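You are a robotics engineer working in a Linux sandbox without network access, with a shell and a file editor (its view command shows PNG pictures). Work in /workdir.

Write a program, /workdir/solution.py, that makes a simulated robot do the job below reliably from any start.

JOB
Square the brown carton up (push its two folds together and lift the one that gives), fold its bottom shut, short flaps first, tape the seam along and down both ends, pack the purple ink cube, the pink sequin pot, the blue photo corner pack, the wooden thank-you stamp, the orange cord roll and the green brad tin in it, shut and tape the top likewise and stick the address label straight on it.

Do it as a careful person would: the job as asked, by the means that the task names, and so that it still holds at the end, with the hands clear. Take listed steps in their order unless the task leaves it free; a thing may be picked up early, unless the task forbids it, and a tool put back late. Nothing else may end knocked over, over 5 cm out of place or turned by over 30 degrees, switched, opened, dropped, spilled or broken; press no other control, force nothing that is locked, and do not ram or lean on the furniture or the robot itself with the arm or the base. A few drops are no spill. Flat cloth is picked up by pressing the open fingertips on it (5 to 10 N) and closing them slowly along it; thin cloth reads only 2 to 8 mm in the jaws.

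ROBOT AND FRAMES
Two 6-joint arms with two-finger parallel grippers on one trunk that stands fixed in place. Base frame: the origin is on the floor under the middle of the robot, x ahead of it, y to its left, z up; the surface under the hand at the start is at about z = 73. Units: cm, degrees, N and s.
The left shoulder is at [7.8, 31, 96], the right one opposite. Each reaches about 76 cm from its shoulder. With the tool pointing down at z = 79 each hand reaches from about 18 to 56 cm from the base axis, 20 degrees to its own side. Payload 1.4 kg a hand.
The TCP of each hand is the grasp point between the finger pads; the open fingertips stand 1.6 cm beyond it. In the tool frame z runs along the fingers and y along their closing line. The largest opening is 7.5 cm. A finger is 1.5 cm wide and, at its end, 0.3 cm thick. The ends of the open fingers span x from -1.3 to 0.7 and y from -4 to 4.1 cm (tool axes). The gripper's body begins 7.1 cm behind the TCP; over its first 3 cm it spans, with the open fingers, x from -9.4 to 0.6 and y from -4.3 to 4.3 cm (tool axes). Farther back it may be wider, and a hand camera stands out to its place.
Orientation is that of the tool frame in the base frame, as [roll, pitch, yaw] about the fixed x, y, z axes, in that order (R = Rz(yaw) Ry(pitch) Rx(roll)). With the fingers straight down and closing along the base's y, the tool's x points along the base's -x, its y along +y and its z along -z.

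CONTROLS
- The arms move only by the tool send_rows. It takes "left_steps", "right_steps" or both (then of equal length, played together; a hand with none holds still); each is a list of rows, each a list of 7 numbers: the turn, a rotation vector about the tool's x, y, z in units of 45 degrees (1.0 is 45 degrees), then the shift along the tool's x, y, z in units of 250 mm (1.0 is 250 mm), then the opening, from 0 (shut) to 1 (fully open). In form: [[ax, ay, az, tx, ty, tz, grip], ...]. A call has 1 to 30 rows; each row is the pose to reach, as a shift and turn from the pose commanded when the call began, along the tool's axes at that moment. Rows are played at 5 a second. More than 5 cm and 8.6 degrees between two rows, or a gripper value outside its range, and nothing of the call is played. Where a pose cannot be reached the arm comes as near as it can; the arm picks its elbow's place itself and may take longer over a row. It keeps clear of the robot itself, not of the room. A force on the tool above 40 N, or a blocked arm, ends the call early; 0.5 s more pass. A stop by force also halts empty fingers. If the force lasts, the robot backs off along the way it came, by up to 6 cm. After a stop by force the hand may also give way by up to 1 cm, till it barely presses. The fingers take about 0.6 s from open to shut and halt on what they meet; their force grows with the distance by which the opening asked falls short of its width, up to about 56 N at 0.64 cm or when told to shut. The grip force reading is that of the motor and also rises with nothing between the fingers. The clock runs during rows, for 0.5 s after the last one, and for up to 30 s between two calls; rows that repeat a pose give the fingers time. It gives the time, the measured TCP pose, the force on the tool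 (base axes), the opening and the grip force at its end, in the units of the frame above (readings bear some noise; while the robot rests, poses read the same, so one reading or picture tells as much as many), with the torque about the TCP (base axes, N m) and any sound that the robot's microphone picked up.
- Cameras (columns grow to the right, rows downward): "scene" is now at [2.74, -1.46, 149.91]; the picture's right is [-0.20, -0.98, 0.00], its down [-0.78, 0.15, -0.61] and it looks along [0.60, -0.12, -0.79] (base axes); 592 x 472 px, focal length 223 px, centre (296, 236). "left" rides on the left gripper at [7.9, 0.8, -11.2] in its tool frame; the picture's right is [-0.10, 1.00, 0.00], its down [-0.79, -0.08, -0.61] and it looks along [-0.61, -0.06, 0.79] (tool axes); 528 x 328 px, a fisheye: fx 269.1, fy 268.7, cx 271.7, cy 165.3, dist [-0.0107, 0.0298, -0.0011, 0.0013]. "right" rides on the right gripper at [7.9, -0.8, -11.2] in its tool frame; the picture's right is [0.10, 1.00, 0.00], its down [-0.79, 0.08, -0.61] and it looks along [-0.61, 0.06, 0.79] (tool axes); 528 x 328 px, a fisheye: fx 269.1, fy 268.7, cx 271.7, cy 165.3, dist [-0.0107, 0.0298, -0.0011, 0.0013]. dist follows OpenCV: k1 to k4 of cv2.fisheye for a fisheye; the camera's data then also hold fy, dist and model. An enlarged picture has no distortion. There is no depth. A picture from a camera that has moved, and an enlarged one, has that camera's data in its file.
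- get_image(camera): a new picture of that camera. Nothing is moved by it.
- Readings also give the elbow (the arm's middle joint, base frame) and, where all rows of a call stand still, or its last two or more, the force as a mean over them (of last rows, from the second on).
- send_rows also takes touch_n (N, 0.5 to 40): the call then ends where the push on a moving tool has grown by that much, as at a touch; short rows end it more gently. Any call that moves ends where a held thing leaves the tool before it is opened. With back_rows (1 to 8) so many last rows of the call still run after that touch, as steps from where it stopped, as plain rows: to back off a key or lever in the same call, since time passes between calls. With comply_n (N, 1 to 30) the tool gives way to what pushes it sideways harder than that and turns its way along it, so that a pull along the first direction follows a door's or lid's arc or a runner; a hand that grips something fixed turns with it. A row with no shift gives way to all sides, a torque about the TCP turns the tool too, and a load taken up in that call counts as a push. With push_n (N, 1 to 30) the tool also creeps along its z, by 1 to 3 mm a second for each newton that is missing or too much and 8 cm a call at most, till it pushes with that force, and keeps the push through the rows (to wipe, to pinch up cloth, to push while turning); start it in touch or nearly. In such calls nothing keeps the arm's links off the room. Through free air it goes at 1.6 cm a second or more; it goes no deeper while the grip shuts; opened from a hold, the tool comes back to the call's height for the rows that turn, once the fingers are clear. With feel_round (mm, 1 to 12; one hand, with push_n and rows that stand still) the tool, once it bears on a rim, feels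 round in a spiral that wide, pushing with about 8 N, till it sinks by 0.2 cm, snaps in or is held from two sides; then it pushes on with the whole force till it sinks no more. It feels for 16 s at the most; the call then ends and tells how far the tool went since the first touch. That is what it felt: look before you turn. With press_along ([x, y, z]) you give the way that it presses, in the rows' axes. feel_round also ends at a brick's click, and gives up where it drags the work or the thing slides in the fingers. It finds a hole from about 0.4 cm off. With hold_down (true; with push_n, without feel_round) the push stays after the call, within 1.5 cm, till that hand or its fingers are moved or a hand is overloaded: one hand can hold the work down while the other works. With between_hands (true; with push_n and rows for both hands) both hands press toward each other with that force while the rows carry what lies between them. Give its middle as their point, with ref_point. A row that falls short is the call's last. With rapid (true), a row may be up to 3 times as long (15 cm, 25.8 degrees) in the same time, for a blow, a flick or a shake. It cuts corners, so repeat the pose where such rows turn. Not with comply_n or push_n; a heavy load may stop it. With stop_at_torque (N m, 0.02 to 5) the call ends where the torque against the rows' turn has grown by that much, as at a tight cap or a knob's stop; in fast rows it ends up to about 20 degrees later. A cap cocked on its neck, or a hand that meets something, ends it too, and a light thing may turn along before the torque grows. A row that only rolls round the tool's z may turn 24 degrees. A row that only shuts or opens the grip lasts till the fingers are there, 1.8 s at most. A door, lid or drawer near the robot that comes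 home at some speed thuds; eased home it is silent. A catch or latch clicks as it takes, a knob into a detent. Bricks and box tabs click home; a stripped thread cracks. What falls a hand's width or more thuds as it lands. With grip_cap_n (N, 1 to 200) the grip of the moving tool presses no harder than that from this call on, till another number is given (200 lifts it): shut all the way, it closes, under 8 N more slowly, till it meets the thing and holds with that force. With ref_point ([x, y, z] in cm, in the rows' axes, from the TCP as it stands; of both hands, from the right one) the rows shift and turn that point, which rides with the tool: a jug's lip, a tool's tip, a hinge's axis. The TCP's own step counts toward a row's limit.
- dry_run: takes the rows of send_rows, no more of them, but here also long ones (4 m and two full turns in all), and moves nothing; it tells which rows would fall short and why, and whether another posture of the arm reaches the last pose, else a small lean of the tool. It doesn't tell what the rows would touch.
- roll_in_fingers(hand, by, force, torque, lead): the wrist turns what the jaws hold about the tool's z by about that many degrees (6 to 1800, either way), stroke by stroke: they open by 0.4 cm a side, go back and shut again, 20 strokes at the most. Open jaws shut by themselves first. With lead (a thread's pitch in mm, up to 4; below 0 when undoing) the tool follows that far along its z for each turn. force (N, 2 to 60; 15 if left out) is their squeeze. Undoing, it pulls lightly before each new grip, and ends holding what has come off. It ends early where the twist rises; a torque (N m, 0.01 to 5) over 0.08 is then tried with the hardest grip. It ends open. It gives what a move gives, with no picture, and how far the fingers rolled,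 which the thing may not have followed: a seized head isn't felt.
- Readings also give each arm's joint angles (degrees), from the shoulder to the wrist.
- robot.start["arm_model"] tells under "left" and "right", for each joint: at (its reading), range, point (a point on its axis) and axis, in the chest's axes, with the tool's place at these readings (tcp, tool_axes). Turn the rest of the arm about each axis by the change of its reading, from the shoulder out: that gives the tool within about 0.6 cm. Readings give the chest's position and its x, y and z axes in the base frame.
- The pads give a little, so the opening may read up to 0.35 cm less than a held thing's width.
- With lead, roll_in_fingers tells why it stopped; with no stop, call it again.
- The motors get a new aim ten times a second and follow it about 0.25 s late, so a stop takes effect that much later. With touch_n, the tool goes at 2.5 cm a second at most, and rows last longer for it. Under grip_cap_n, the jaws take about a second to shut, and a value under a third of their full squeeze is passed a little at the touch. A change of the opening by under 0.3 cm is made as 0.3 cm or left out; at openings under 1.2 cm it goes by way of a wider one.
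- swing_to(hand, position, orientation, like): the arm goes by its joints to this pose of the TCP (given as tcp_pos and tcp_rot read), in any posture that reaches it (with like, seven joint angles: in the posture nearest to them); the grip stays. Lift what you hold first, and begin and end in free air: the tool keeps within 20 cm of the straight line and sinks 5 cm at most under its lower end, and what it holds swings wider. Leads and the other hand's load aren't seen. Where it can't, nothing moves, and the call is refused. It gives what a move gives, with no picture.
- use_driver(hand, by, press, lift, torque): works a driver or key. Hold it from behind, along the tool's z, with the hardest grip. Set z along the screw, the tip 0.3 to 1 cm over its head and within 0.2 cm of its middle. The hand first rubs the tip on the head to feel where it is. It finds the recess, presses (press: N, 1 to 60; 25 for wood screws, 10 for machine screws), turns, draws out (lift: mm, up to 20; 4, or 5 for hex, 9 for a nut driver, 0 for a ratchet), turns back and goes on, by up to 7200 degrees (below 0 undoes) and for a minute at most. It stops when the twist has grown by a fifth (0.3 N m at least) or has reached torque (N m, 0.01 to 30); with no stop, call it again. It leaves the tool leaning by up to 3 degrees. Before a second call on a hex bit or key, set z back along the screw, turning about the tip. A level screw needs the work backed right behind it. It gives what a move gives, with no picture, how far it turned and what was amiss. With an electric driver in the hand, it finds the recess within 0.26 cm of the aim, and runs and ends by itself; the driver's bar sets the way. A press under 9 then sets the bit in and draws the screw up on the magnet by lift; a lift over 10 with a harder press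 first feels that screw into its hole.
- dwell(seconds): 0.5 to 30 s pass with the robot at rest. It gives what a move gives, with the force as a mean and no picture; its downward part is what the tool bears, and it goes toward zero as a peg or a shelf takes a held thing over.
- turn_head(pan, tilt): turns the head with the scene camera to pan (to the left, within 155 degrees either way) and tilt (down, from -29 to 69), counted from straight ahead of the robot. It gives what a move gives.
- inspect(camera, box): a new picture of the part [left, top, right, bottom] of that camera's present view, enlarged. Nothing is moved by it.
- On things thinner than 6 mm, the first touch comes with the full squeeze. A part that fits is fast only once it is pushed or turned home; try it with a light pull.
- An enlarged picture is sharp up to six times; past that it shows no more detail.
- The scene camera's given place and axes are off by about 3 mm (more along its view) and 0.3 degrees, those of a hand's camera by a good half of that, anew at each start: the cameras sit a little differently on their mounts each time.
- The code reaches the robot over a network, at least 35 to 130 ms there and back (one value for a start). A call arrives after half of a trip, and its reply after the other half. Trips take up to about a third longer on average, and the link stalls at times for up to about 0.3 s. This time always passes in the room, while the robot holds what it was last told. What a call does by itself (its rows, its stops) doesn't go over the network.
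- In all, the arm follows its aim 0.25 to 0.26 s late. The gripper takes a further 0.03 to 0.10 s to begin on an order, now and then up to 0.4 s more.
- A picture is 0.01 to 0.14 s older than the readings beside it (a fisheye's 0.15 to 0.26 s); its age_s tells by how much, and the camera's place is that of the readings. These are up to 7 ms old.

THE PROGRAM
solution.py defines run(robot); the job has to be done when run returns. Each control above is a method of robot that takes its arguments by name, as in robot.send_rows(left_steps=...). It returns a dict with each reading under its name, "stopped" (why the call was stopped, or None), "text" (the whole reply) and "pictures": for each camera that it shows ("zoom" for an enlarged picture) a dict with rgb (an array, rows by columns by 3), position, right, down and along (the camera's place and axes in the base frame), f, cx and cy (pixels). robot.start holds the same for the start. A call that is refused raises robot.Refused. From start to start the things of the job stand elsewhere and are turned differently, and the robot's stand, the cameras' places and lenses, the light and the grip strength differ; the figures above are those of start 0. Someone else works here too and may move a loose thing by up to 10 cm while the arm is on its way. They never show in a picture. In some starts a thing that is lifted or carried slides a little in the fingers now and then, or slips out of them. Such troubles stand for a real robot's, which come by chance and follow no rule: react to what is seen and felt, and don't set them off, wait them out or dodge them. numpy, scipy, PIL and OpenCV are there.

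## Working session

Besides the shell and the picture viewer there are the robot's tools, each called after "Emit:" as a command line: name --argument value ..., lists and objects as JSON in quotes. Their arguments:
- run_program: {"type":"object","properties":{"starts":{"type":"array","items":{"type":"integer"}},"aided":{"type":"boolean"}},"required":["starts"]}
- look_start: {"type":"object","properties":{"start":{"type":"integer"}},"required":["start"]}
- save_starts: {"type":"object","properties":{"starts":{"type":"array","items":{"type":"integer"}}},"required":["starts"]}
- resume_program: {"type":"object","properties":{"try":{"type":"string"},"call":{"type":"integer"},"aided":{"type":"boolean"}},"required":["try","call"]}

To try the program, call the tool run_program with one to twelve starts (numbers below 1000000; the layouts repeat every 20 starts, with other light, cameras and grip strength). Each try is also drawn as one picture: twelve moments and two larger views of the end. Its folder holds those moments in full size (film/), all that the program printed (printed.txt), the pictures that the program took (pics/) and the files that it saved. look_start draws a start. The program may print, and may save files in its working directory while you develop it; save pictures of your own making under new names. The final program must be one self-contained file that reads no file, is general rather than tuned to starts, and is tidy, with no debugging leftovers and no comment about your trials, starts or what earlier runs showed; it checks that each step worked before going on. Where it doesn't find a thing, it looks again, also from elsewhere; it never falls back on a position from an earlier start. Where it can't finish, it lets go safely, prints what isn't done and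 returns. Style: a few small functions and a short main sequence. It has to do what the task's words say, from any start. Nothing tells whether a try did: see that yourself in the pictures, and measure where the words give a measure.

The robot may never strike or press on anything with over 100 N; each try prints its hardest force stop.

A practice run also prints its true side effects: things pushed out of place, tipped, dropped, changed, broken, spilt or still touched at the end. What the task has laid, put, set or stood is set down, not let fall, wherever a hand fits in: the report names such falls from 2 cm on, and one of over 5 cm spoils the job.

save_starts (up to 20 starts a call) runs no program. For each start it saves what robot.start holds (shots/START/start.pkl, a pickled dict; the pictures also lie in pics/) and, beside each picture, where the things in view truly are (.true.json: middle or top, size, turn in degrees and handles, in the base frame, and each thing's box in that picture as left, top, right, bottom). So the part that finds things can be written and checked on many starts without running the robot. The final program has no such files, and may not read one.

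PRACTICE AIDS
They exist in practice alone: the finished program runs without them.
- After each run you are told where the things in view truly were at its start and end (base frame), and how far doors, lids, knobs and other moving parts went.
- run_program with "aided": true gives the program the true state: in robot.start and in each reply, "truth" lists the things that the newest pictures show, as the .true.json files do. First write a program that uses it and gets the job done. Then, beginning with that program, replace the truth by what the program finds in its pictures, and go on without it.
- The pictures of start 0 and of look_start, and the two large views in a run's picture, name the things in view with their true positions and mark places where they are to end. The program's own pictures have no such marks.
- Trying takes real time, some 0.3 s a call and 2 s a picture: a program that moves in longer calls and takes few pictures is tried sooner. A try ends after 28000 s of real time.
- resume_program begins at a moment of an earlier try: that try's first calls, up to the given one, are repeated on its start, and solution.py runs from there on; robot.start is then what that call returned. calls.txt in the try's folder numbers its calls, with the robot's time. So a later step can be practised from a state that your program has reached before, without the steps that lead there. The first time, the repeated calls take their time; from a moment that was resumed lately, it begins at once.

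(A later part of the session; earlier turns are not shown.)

```bash
cd /workdir && ls && wc -l *.py
```

```text
aid.py
box.py
c1.py
c2.py
cal.py
cam.py
core.py
dj.py
ed.py
g1.py
h4.py
items.py
job.py
k1.py
k2.py
k3.py
k4.py
k5.py
k6.py
k7.py
k8.py
k9.py
label.py
last.sh
lb1.py
main.py
mk.sh
mont.py
off.py
offplan.py
old
pics
pk1.py
rooms
runs
s2.py
see.py
shots
solution.py
start0
t0.py
t1.py
t2.py
t3.py
t4.py
t5.py
t6.py
tape.py
tdev.py
v2.py
v3.py
v4.py
v5.py
v6.py
    58 aid.py
   179 box.py
     9 c1.py
    22 c2.py
   107 cal.py
    51 cam.py
   322 core.py
    29 dj.py
     4 ed.py
    24 g1.py
    27 h4.py
   188 items.py
   355 job.py
    81 k1.py
    38 k2.py
    23 k3.py
    16 k4.py
    15 k5.py
    10 k6.py
    12 k7.py
    13 k8.py
     8 k9.py
   106 label.py
    15 lb1.py
   122 main.py
    12 mont.py
    91 off.py
    23 offplan.py
    20 pk1.py
     6 s2.py
   150 see.py
  1902 solution.py
     1 t0.py
     6 t1.py
     7 t2.py
     7 t3.py
     9 t4.py
    24 t5.py
    21 t6.py
   233 tape.py
     6 tdev.py
    21 v2.py
    21 v3.py
    20 v4.py
    31 v5.py
    18 v6.py
  4463 total
```

```bash
cd /workdir && cat core.py
```

```text
import collections
import contextlib
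import itertools

import cv2
import numpy as np
from scipy import ndimage, optimize
from scipy.spatial.transform import Rotation

X, Y, Z = np.eye(3)
TABLE = 73.0
HANDS = ("left", "right")
SIDE = {"left": 1, "right": -1}


class Failed(Exception):
    """A step of the job did not work."""


# ---------------------------------------------------------------- geometry

def vec(*values):
    return np.array(values, float)


def unit(v):
    return v / np.linalg.norm(v, axis=-1, keepdims=True)


def rot(axis, degrees):
    return Rotation.from_rotvec(np.multiply.outer(np.radians(degrees), axis)).as_matrix()


def turn_between(a, b):
    return np.degrees(Rotation.from_matrix(a.T @ b).magnitude())


def sin(degrees):
    return np.sin(np.radians(degrees))


def cos(degrees):
    return np.cos(np.radians(degrees))


def heading(v):
    return np.degrees(np.arctan2(v[..., 1], v[..., 0]))


def wrap(degrees, period=360):
    return (degrees + period / 2) % period - period / 2


DOWN = rot(Y, 180)


def tool(yaw=0, lean=0, pitch=0, roll=0):
    """Fingers down, rolled, their tips pitched ahead and leant to the left, all turned by yaw."""
    return rot(Z, yaw) @ rot(X, lean) @ rot(Y, -pitch) @ DOWN @ rot(Z, roll)


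# ---------------------------------------------------------------- the arms' model

LIMITS = vec((-148, 173), (-88, 118), (2, 175), (-88, 88), (2, 178), (-118, 118))
STIFFNESS = vec(250, 250, 250, 12.5, 12.5, 10)
UPPER_ARM, FOREARM, WRIST_LINK, WRIST = 26.4, 25.224, 7.4, vec(-4.4, 0, -16.63)
TRIM = {hand: np.zeros(9) for hand in HANDS}  # what each arm's readings lack: six joint angles and a shift
AS_READ = np.zeros(9)
PARK = {"left": vec(-10, -35, 120, 75, 90, 0), "right": vec(-65, -20, 110, 70, 90, 0)}


def forward(hand, q, trim=None):
    """Tool position and axes, and points along the arm, for arrays of joint angles."""
    s, trim = -SIDE[hand], TRIM[hand] if trim is None else trim
    q1, q2, q3, q4, q5, q6 = np.moveaxis((q + trim[:6])[..., None], -2, 0)
    out, across = cos(q1) * X + sin(s * q1) * Y, cos(q1) * Y - sin(s * q1) * X

    def rising(angle):
        return cos(angle) * out + sin(angle) * Z

    shoulder = vec(6, -30 * s, 96) + trim[6:] + 2 * out
    elbow = shoulder + UPPER_ARM * rising(90 - q2)
    joint = elbow + FOREARM * rising(103.76 - q2 - q3)
    link, up = rising(90 - q2 - q3 - q4), rising(180 - q2 - q3 - q4)
    wrist = joint + WRIST_LINK * link
    z = sin(q5) * link + s * cos(q5) * across
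    x = np.cross(up, z) * sin(s * q6) - up * cos(q6)
    axes = np.stack([x, np.cross(z, x), z], -1)
    back = elbow + 5 * rising(180 - q2 - q3)
    arm = [wrist, wrist + 5.5 * up, joint, (joint + wrist + 5 * up) / 2, (elbow + back) / 2]
    arm += [joint + (back - joint) * t for t in (.25, .5, .75)]
    return wrist - axes @ WRIST, axes, np.stack(arm, -2)


def inverse(hand, p, axes, trim=None):
    """Joint angles for arrays of tool poses, and the degrees left to the nearest limit."""
    s, trim = -SIDE[hand], TRIM[hand] if trim is None else trim
    w = p + axes @ WRIST - vec(6, -30 * s, 96) - trim[6:]
    out = unit(w * (1, 1, 0))
    x, y, z = np.moveaxis(axes, -1, 0)
    pitch = np.degrees(np.arctan2(-z[..., 2], (z * out).sum(-1)))
    up = sin(pitch)[..., None] * out + cos(pitch)[..., None] * Z
    r = (w * out).sum(-1) - 2 - WRIST_LINK * cos(pitch)
    h = w[..., 2] + WRIST_LINK * sin(pitch)
    d = np.hypot(r, h)
    bend = np.arccos(np.clip((d * d + UPPER_ARM ** 2 - FOREARM ** 2) / (2 * d * UPPER_ARM), -1, 1))
    q2 = 90 - np.degrees(np.arctan2(h, r) + bend)
    q3 = 103.76 - q2 - np.degrees(np.arctan2(h - UPPER_ARM * cos(q2), r - UPPER_ARM * sin(q2)))
    q5 = np.degrees(np.arccos(np.clip(s * (z * np.cross(Z, out)).sum(-1), -1, 1)))
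    q6 = np.degrees(np.arctan2(s * (y * up).sum(-1), -(x * up).sum(-1)))
    q = np.stack([s * heading(w), q2, q3, wrap(pitch - q2 - q3 + 90), q5, q6], -1) - trim[:6]
    margin = np.minimum(q - LIMITS[:, 0], LIMITS[:, 1] - q).min(-1)
    return q, np.minimum(margin, (51.2 - d) * 10)


def retrimmed(hand, pose, old, new):
    """A tool pose that holds for the old trim, as it is for the new one."""
    q = inverse(hand, *pose[:2], old)[0]
    before, after = forward(hand, q, old), forward(hand, q, new)
    return pose[0] + after[0] - before[0], after[1] @ before[1].T @ pose[1]


def braced(hand, p, axes, *loads):
    """The pose to command so that the soft arm stays at (p, axes) while it exerts (force, tool point) loads."""
    q = inverse(hand, p, axes)[0]
    places, frames, _ = forward(hand, q + np.degrees(1e-4) * np.eye(6))
    torque = sum((places + frames @ at - p - axes @ at) @ force for force, at in loads) * 100
    return forward(hand, np.clip(q + np.degrees(torque / STIFFNESS), LIMITS[:, 0] + .5, LIMITS[:, 1] - .5))[:2]


def balls(hand, q, grip, extra=()):
    """The arm and the hand, without the fingertips, as balls: their middles and radii."""
    p, axes, arm = forward(hand, q)
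    parts = [(-4.4, 0, -10, 3.1), (-4.4, 0, -13, 3.1), (-8.2, 0, -9.3, 1.7), (8, 0, -11.7, 2), (3.5, 0, -11.7, 1)]
    parts += [(x, y, -7, 1.3) for x in (-8.4, -4.4, -.6) for y in (-3.1, 0, 3.1)]
    for s, (x, z, radius) in itertools.product((1, -1), ((-8.3, -5.8, 1.3), (-.7, -5.8, 1.3), (-4.6, -3.6, .9), (-.4, -3.3, .9))):
        parts.append((x, s * (grip * 3.75 + radius), z, radius))
    parts = np.array(parts + list(extra))
    middles = p[..., None, :] + np.einsum("...ij,kj->...ki", axes, parts[:, :3])
    return np.concatenate([middles, arm], -2), np.concatenate([parts[:, 3], (3.3, 4.2, 4.5, 4, 6, 4, 4.2, 4.5)])


def block(middle, half, axes=np.eye(3), rounding=0.0):
    return np.asarray(middle, float), np.asarray(half, float), axes, rounding


BODY = [block((0, 0, 83.5), (17.2, 45, 5)), block((0, 0, 120), (0, 0, 40), rounding=3.5),
        block((6, 30, 92), (0, 0, 5), rounding=6), block((6, -30, 92), (0, 0, 5), rounding=6)]


def arm_blocks(hand, poses, extra=(), spare=3.0):
    """The room that an arm claims from the other one in these poses."""
    return [block(middle, (0, 0, 0), rounding=radius + spare) for pose in poses
            for middle, radius in zip(*balls(hand, inverse(hand, *pose)[0], .4, extra))]


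def clearance(middles, radii, blocks):
    """The least gap between the balls and the blocks."""
    points, gap = np.array(middles.reshape(-1, 3).T, np.float32, order="C"), np.inf
    for middle, half, axes, rounding in blocks:
        d = np.abs(np.float32(axes.T) @ points - np.float32(middle @ axes)[:, None]) - np.float32(half)[:, None]
        gap = np.minimum(gap, np.sqrt((np.maximum(d, 0) ** 2).sum(0)) + np.minimum(d.max(0), 0) - np.float32(rounding))
    return (gap.reshape(middles.shape[:-1]) - radii).min(-1)


def hardship(hand, paths, grip, blocks, extra=(), room=1.5):
    """For each list of poses, how near it comes to the joints' limits or to the blocks: 0 if not at all."""
    q, margin = inverse(hand, *(np.array([[pose[i] for pose in path] for path in paths]) for i in (0, 1)))
    margin, gap = margin.min(-1), clearance(*balls(hand, q, grip, extra), blocks).min(-1)
    LAST["margin"], LAST["gap"] = margin, gap
    return (np.maximum(0, 15 - margin) * 2 + np.maximum(0, 4 - margin) * 50
            + np.maximum(0, room - gap) * 30 + np.maximum(0, .4 - gap) * 200)


def easiest(hand, options, poses, grip, blocks, cost=lambda *option: 0, extra=(), room=1.5):
    """Of all combinations of options, the one whose poses(...) keep best within reach and clear of the blocks."""
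    options = list(itertools.product(*options))
    scores = hardship(hand, [poses(*option) for option in options], grip, blocks, extra, room)
    best = int(np.argmin(scores + [cost(*option) for option in options]))
    note("easiest", hand, options[best], "margin", LAST["margin"][best].round(), "gap", LAST["gap"][best].round(1))
    return options[best]


def free_way(hand, start, goal, grip, blocks, extra, seed):
    """Joint angles from start to goal, by way of the posture that keeps the way short and clear."""
    extra = list(extra) + [(-.3, s * grip * 3.75, .6, 1.2) for s in (1, -1)]
    random = np.random.default_rng(seed)
    vias = start + (goal - start) * random.uniform(.1, .9, (240, 1))
    vias += random.normal(size=(240, 6)) * (25, 30, 30, 25, 15, 15) * np.linspace(0, 1.3, 240)[:, None]
    vias = np.clip(vias, LIMITS[:, 0] + (0, 30, 25, 3, 10, 3), LIMITS[:, 1] - (0, 0, 20, 3, 10, 3))[:, None]
    t = np.linspace(0, 1, 13)[1:, None]
    ways = np.concatenate([start + (vias - start) * t, vias + (goal - vias) * t], 1)
    middles, radii = balls(hand, ways, grip, extra)
    length = np.linalg.norm(np.diff(middles[..., [0, -9], :], axis=1), axis=-1).sum((1, 2))
    lack = np.maximum(0, 4 - clearance(middles, radii, blocks))
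    cramped = np.maximum(0, 24 - np.linalg.norm(middles[..., -8, :2] - (6, 30 * SIDE[hand]), axis=-1)).max(1)
    cramped += np.maximum(0, 3 - inverse(hand, *forward(hand, ways)[:2])[1]).max(1)
    best = int(np.argmin(length / 2 + (lack ** 2).sum(1) * 3 + lack.max(1) * 30 + cramped * 10))
    if lack[best].max() > 3: note("TIGHT way", hand, 4 - lack[best].max(), lack[best].argmax())
    return ways[best]


# ---------------------------------------------------------------- moving

class Arms:
    """The robot, with the pose and the grip that each hand was last told."""

    def __init__(self, robot):
        self.robot, self.reading = robot, robot.start
        self.aim = {hand: self.pose(hand) for hand in HANDS}
        self.grip = {hand: min(1.0, self.opening(hand) / 7.5) for hand in HANDS}
        self.load = dict.fromkeys(HANDS, ())

    def call(self, name, **arguments):
        try:
            reply = getattr(self.robot, name)(**arguments)
        except self.robot.Refused as refusal:
            raise Failed(f"the robot refused a call: {refusal}")
        if "left_tcp_pos" in reply:
            self.reading = reply
        return reply

    def read_pose(self, hand):
        axes = Rotation.from_euler("xyz", self.reading[hand + "_tcp_rot"], degrees=True).as_matrix()
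        return np.array(self.reading[hand + "_tcp_pos"], float), axes

    def pose(self, hand):
        return retrimmed(hand, self.read_pose(hand), AS_READ, TRIM[hand])

    def point(self, hand, at):
        p, axes = self.pose(hand)
        return p + axes @ at

    def force(self, hand):
        return np.array(self.reading[hand + "_contact_force"], float)

    def opening(self, hand):
        return self.reading[hand + "_opening"]

    def holds(self, hand):
        return self.grip[hand] == 0 and self.opening(hand) > 1.7

    def heard(self, sound):
        return sum(line.count(sound) for line in self.reading["text"].splitlines() if line.startswith("heard"))

    def play(self, paths, step=3.0, turn=7.0, **options):
        """Take the hands together through their lists of poses (position, axes[, grip]); False if stopped."""
        count = max(len(path) for path in paths.values())
        rows = {hand: [(*self.aim[hand], self.grip[hand])] for hand in paths}
        for i in range(count):
            legs = {hand: (rows[hand][-1], path[min(i, len(path) - 1)]) for hand, path in paths.items()}
            parts = max(max(np.linalg.norm(b[0] - a[0]) / step, turn_between(a[1], b[1]) / turn) for a, b in legs.values())
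            parts = max(1, int(np.ceil(parts)))
            for hand, (a, b) in legs.items():
                swing = Rotation.from_matrix(a[1].T @ b[1]).as_rotvec()
                for t in np.arange(1, parts + 1) / parts:
                    axes = a[1] @ Rotation.from_rotvec(swing * t).as_matrix()
                    rows[hand].append((a[0] + (b[0] - a[0]) * t, axes, b[2] if len(b) > 2 else a[2]))
        check_rows(rows)
        for first in range(1, len(next(iter(rows.values()))), 30):
            steps = {}
            for hand in paths:
                chunk = rows[hand][first - 1:first + 30]
                (p0, axes0, _), *told = [(*retrimmed(hand, row, TRIM[hand], AS_READ), row[2]) for row in chunk]
                steps[hand + "_steps"] = [
                    [*(Rotation.from_matrix(axes0.T @ axes).as_rotvec(degrees=True) / 45).tolist(),
                     *(axes0.T @ (p - p0) / 25).tolist(), float(grip)] for p, axes, grip in told]
                self.aim[hand], self.grip[hand] = chunk[-1][:2], chunk[-1][2]
            reply = self.call("send_rows", **steps, **options)
            if reply["stopped"] or "out of reach" in reply["text"]:
                note("STOPPED", reply["stopped"] or re.findall(".*out of reach.*", reply["text"]))
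                before, self.aim = self.aim, {hand: self.pose(hand) for hand in HANDS}
                for hand in set(HANDS) - set(paths):
                    if np.linalg.norm(before[hand][0] - self.aim[hand][0]) > 1:
                        self.play({hand: [before[hand]]}, 1)
                return False
        return True

    def shift(self, step=3.0, **given):
        shifts = {hand: given.pop(hand) for hand in HANDS if hand in given}
        return self.play({hand: [(self.aim[hand][0] + by, self.aim[hand][1])] for hand, by in shifts.items()}, step, **given)

    def jaws(self, **grips):
        return self.play({hand: [(*self.aim[hand], grip)] * 3 for hand, grip in grips.items()})

    def travel(self, hand, goal, grip, blocks):
        """Bring a hand through free air, round the blocks and the other arm, to its goal pose."""
        other, = set(HANDS) - {hand}
        blocks = blocks + arm_blocks(other, [self.pose(other)], self.load[other])
        for seed in range(3):
            ends = inverse(hand, *self.aim[hand])[0], inverse(hand, *goal)[0]
            way = free_way(hand, *ends, max(grip, self.grip[hand]), blocks, self.load[hand], seed)
            if self.play({hand: [(*pose, grip) for pose in zip(*forward(hand, way)[:2])]}, 4.3, 7.4):
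                return
        raise Failed("an arm does not get through")

    def settle(self, goals, tolerance=.12):
        """Correct the commands for sag and friction until the hands read as at their goals (position, axes)."""
        for _ in range(3):
            errors = {hand: goal[0] - self.pose(hand)[0] for hand, goal in goals.items()}
            errors = {hand: error for hand, error in errors.items() if np.linalg.norm(error) > tolerance}
            if errors:
                self.shift(**{hand: np.clip(error * .8, -1, 1) for hand, error in errors.items()})

    def track(self, goals, at, offsets):
        """Move to the goals plus the offsets, and add to these what the tools' points `at` still fall short."""
        moved = self.play({hand: [(p + offsets[hand], axes)] for hand, (p, axes) in goals.items()}, 1.5)
        for hand, (p, axes) in goals.items():
            offsets[hand] = offsets[hand] + np.clip(.8 * (p + axes @ at[hand] - self.point(hand, at[hand])), -.8, .8)
        return moved

    def touch_down(self, hand, at, reach=3.0):
        """Lower the hand until the tool's point `at` no longer follows; the height that it then reads."""
        start, free = self.point(hand, at)[2], self.force(hand)[2]
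        for depth in np.arange(.3, reach, .3):
            before = self.point(hand, at)[2]
            self.shift(**{hand: -.3 * Z})
            height, push = self.point(hand, at)[2], self.force(hand)[2] - free
            note("touch", hand[0], round(depth, 1), round(before - height, 2), round(height, 2), self.force(hand))
            if push > 7 or push > 2.5 and before - height < .1 and height > start - depth + .2:
                return height
        raise Failed("a hand did not find the surface under it")
```

```bash
cd /workdir && cat tape.py
```

```text
from job import *


# ---------------------------------------------------------------- the tape gun

WORKING_GRIP, GRIP_PLACE = rot(Y, -18) @ DOWN @ rot(Z, 180), vec(-5.2, -1.7, 2.7)
GUN_PARTS = ((3.7, .85, 5.8), (13.5, -4.5, 2.8), (-10, -1.7, 1.8), (-14, -1.7, 1.8))
FIRST_TILT, FAR_TILT = 12, -44


def in_hand(point, grip=WORKING_GRIP):
    """A point of the gun in the frame of the tool that holds it."""
    return grip.T @ (point - GRIP_PLACE)


def at_gun(gun, grip):
    """The right hand's poses above the handle of a lying gun and round it."""
    origin, axes = gun
    return [(origin + axes @ (GRIP_PLACE - back * grip @ Z), axes @ grip) for back in (6, 0)]


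def take_gun(job, grip):
    """Take the gun by its handle, close to the roll, and lift it."""
    arms = job.arms
    for _ in range(4):
        above, down = at_gun(job.locate_gun(), grip)
        job.travel("right", above, .8)
        arms.settle({"right": above})
        if arms.shift(1.5, right=down[0] - above[0], touch_n=15):
            arms.jaws(right=0)
        note("gun", arms.opening("right"), arms.force("right"), thing("tape gun"), job.room.gun[0], heading(job.room.gun[1] @ X))
        if arms.holds("right") and arms.opening("right") < 2.7 and arms.shift(1, right=4 * Z) and arms.shift(1.5, right=4 * Z):
            job.gun_grip, job.room.gun_there = grip, False
            arms.load["right"] = [(*in_hand(vec(x, y, 2.85), grip), radius) for x, y, radius in GUN_PARTS]
            return
        arms.jaws(right=.8)
        arms.shift(right=5 * Z)
        job.park("right")
    raise Failed("the tape gun does not come into the hand")


def lay_gun(job):
    """Put the gun down at its place, if it is still in the hand, and see where it lies."""
    arms = job.arms
    above, (p, axes) = at_gun(job.room.gun, job.gun_grip)
    job.travel("right", (p + 8 * Z, axes), 0)
    if arms.holds("right"):
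        arms.play({"right": [(p + 2.5 * Z, axes)]}, 1.5)
        arms.play({"right": [(p, axes)]}, .5, touch_n=15)
        arms.jaws(right=.7)
        arms.play({"right": [above]}, 1.5)
    job.room.gun_there, arms.load["right"] = True, ()
    job.park("right")
    job.locate_gun()


def move_gun(job, goal):
    """Set the gun elsewhere on the table, by a grip that leaves the wrist room to turn."""
    def poses(pitch):
        return at_gun(job.room.gun, tool(pitch=pitch)) + at_gun(goal, tool(pitch=pitch))

    for _ in range(4):
        if np.linalg.norm(job.room.gun[0] - goal[0]) < 2.5 and turn_between(job.room.gun[1], goal[1]) < 10:
            return
        take_gun(job, tool(pitch=easiest("right", ((18, 24, 30, 36),), poses, .8, job.blocks()[:1], lambda pitch: pitch / 3)[0]))
        job.room.gun = goal
        lay_gun(job)
    raise Failed("the tape gun does not get to its place")


def gun_stand(job):
    """A free place where the wrist can take the gun by the working grip."""
    things = [job.room.card, *job.taping_place(LYING).blocks(), *job.carton.blocks()]

    def gun(x, y, yaw):
        return vec(job.room.edge + x, y, TABLE), rot(Z, yaw)

    def poses(*place):
        return at_gun(gun(*place), WORKING_GRIP) + at_gun(gun(*place), tool(pitch=24))

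    def crowding(*place):
        origin, axes = gun(*place)
        parts = np.array(GUN_PARTS)
        return max(0, 9 - clearance(origin + parts * (1, 1, 0) @ axes.T + 3 * Z, parts[:, 2], things)) * 8 + abs(place[1] + 64)

    return gun(*easiest("right", (range(8, 21, 3), range(-68, -47, 2), range(25, 61, 5)), poses, .8, BODY, crowding))


# ---------------------------------------------------------------- taping

def press_top(job, spot, axes, grip, force):
    """Press the left fingertips on a spot of the shut carton's top."""
    arms, carton = job.arms, job.carton
    p, _ = placed(carton.at(*spot, carton.top), axes, CORNER)
    job.travel("left", (p + 3 * Z, axes), grip)
    arms.settle({"left": (p + 1.5 * Z, axes)})
    p, push = arms.aim["left"][0] - 1.5 * Z, 0
    for _ in range(8):
        arms.play({"left": [braced("left", p, axes, (-push * Z, CORNER))]}, 1)
        note("press", push, arms.aim["left"][0] - p, arms.point("left", CORNER) - carton.at(*spot, carton.top), arms.force("left"), brief())
        if abs(arms.force("left")[2] - force) < 2:
            break
        push += np.clip(.7 * (force - arms.force("left")[2]), -5, 7)
    if abs(arms.point("left", CORNER)[2] - TABLE - carton.top) > 1.3:
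        raise Failed("the long flaps do not lie flat")


def release(job, by):
    arms = job.arms
    p, axes = arms.pose("left")
    arms.play({"left": [(p + Z, axes), (p + by, axes)]}, 1.5)


def hold_seam(job):
    """While the right finger keeps the flaps down, set the left fingertips astride the seam; then free the right hand."""
    arms, carton = job.arms, job.carton
    release(job, carton.axes @ vec(0, 3, 5))

    def poses(y, twist, lean):
        return [placed(carton.at(0, y, carton.top + z), tool(carton.yaw + twist, -lean, 0, 90), CORNER) for z in (0, 3)]

    blocks = job.blocks() + arm_blocks("right", [arms.pose("right")], spare=2)
    best = easiest("left", ((5.5, 7), (0, 10, 20, 30), range(34, 63, 4)), poses, .35, blocks, lambda y, twist, lean: y * 3 + twist / 3 + lean / 4)
    press_top(job, (0, best[0]), poses(*best)[0][1], .35, 22)
    p, axes = arms.aim["right"]
    arms.play({"right": [(p + carton.axes @ vec(-1, -3, 4), rot(Y, -15) @ axes)]}, 1.5)
    job.park("right")
    job.carton = job.see_carton([carton], 2) or carton


def gun_pose(carton, y, z, tilt, roller=in_hand(ROLLER), grip=WORKING_GRIP):
    """The right hand's pose for the roller's middle at y and z over the seam, the gun's nose tilted ahead."""
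    axes = carton.axes @ rot(X, tilt) @ np.column_stack([-Z, -Y, -X]) @ grip
    return placed(carton.at(0, y, carton.top + z), axes, roller)


def steady(job):
    """Hold the carton down by its far flap, beside the way that the right arm takes to the left end."""
    carton = job.carton
    way = [gun_pose(carton, *station) for station in
           ((-2, 1.25, FIRST_TILT), (4, 1.25, -15), (10, 1.25, FAR_TILT), (13.5, 1.5, FAR_TILT), (12.6, -5, FAR_TILT), (12.6, -5, -28))]
    blocks = job.blocks() + [carton.box((-3, -11, 0), (3, 14, 30))] + arm_blocks("right", way, spare=4)

    def poses(y, azimuth, elevation, roll):
        pose = placed(carton.at(5.5, y, carton.top + .2), tool(azimuth, 0, 90 - elevation, roll), TIP)
        return [pose, braced("left", *pose, (-18 * Z, CORNER))]

    options = (3, 6, 8.5), range(-140, -49, 10), range(20, 61, 8), range(-180, 180, 30)
    best = easiest("left", options, poses, 0, blocks, lambda y, azimuth, elevation, roll: -elevation / 5 + y / 3, room=2)
    press_top(job, (5.5, best[0]), poses(*best)[0][1], 0, 18)


class Roller:
    """The gun's roller, led along the seam with a chosen force, which the soft arm's stretch provides."""

    def __init__(self, job):
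        self.job, self.arms = job, job.arms
        self.at, self.grip, self.sag, self.rips = in_hand(ROLLER), WORKING_GRIP, np.zeros(3), 0
        self.aside = (0, .7, -.7)[job.tries % 3] * job.carton.axes @ X

    def look(self):
        """See where the gun truly is, for the wrist's readings are some degrees off."""
        p, axes = self.arms.pose("right")
        gun_axes = axes @ self.grip.T
        origin = p + axes @ self.at - gun_axes @ ROLLER
        picture = self.job.eye.look(corners(origin + gun_axes @ vec(7, -1, 2.85), (11, 9, 6), gun_axes))
        try:
            origin, gun_axes = find_held_gun(picture, origin, gun_axes)
        finally:
            seen_gun(self, picture, origin, gun_axes)
        self.at, self.grip = (origin + gun_axes @ ROLLER - p) @ axes, gun_axes.T @ axes

    def go(self, y, z, tilt, push=(0, 0), drag=(0, 0)):
        """Go to y and z over the seam; how far from there the roller came to rest, in the carton's axes."""
        arms, carton = self.arms, self.job.carton
        p, axes = gun_pose(carton, y, z, tilt, self.at, self.grip)
        p, push, drag = p + self.aside, carton.axes @ vec(0, *push), carton.axes @ vec(0, *drag)
        pose = braced("right", p + self.sag, axes, (push + drag, self.at), (4.2 * Z, in_hand(vec(2, .3, 2.85))))
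        if not arms.play({"right": [pose]}, 1.2, 5) or not arms.holds("right"):
            raise Failed("the tape gun was stopped or lost")
        error = arms.point("right", self.at) - p - axes @ self.at
        across = push * (error @ push) / max(push @ push, 1e-6)
        if np.linalg.norm(across) < 1.5:
            self.sag = self.sag - np.clip(.6 * (error - across), -.5, .5)
        self.rips += arms.heard("rip")
        note(round(y, 1), round(z, 1), "err", error @ carton.axes, "true", true_roller(self), "F", ((arms.force("right") + 4.2 * Z) @ carton.axes).round(), *extra(arms.reading), brief()[:32])
        return error @ carton.axes


def tape_seam(job):
    """Run the gun up the right end, along the seam and down the left end, and cut the tape."""
    roller, end = Roller(job), LONG / 2 + CARD + ROLLER_RADIUS
    job.travel("right", gun_pose(job.carton, -14.5, 3, FIRST_TILT), 0)
    roller.go(-15, 2, FIRST_TILT)
    roller.look()
    for y, push in ((-15, 0), (-14, 0), (-end, 2), (-end, 5)):
        error = roller.go(y, -4.8, FIRST_TILT, (push, 0))
    roller.at = roller.at - error[1] * job.carton.axes @ Y @ job.arms.pose("right")[1]
    for z in np.arange(-4.8, -.4, .8):
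        roller.go(-end, z, FIRST_TILT, (6, 0))
    job.first_end += roller.rips
    if job.first_end < 2:
        roller.go(-15, z, FIRST_TILT)
        raise Failed("the tape does not take on the carton's end")
    for y, z, push in ((-end, 0, (2, 0)), (-end, 2.8, (0, 0)), (-9.8, 2.8, (0, 0)), (-9.8, 1.25, (0, -3)), (-9.8, 1.25, (0, -7))):
        roller.go(y, z, FIRST_TILT, push, (.7, 0))
    for y in np.arange(-8.6, -1, 1.4):
        roller.go(y, 1.25, FIRST_TILT, (0, -7), (1.5, 0))
    release(job, job.carton.axes @ vec(0, 6, 5))
    steady(job)
    for y in np.arange(-.6, 10.5, 1.2):
        roller.go(y, 1.25, np.interp(y, (-2, 10), (FIRST_TILT, FAR_TILT)), (0, -7), (1.5, 0))
    for y, z, push in ((10.8, 1.25, (0, -2)), (11.5, 2.2, (0, 0)), (14, 2, (0, 0)), (14, -.7, (0, 0)), (end, -.7, (-3, 0)), (end, -.7, (-6, 0))):
        roller.go(y, z, FAR_TILT, push)
    for z in np.arange(-1.4, -5.1, -.7):
        roller.go(end, z, FAR_TILT, (-6, 0))
    for tilt in range(FAR_TILT + 4, -20, 4):
        roller.go(end, z, tilt, (-6, 0))
        if job.arms.heard("snap"):
            break
    for y, z in ((end + .5, z), (end + 3, z), (end + 3, 4)):
        roller.go(y, z, FAR_TILT + 6)
    release(job, job.carton.axes @ vec(3, 3, 4))


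def seam_is_taped(job):
    """Whether tape shows all along the seam and down the end that faces the head."""
    carton = job.carton
    picture = job.eye.look(corners(carton.at(0, 0, carton.top), (12, 14, 5), carton.axes))
    line = [(y, 0) for y in np.arange(-10, 10.1)] + [(LONG / 2 + CARD, z) for z in (-1.3, -2.2, -3.1)]
    warmth = sample(shades(picture)[1], project(picture, np.array([[carton.at(x, y, carton.top + z) for x in (0, -5, 5)] for y, z in line])))
    note("tape seen", (warmth[:, 0] - warmth[:, 1:].mean(1)) * 10)
    return (warmth[:, 0] - warmth[:, 1:].mean(1) > .25).all()
```

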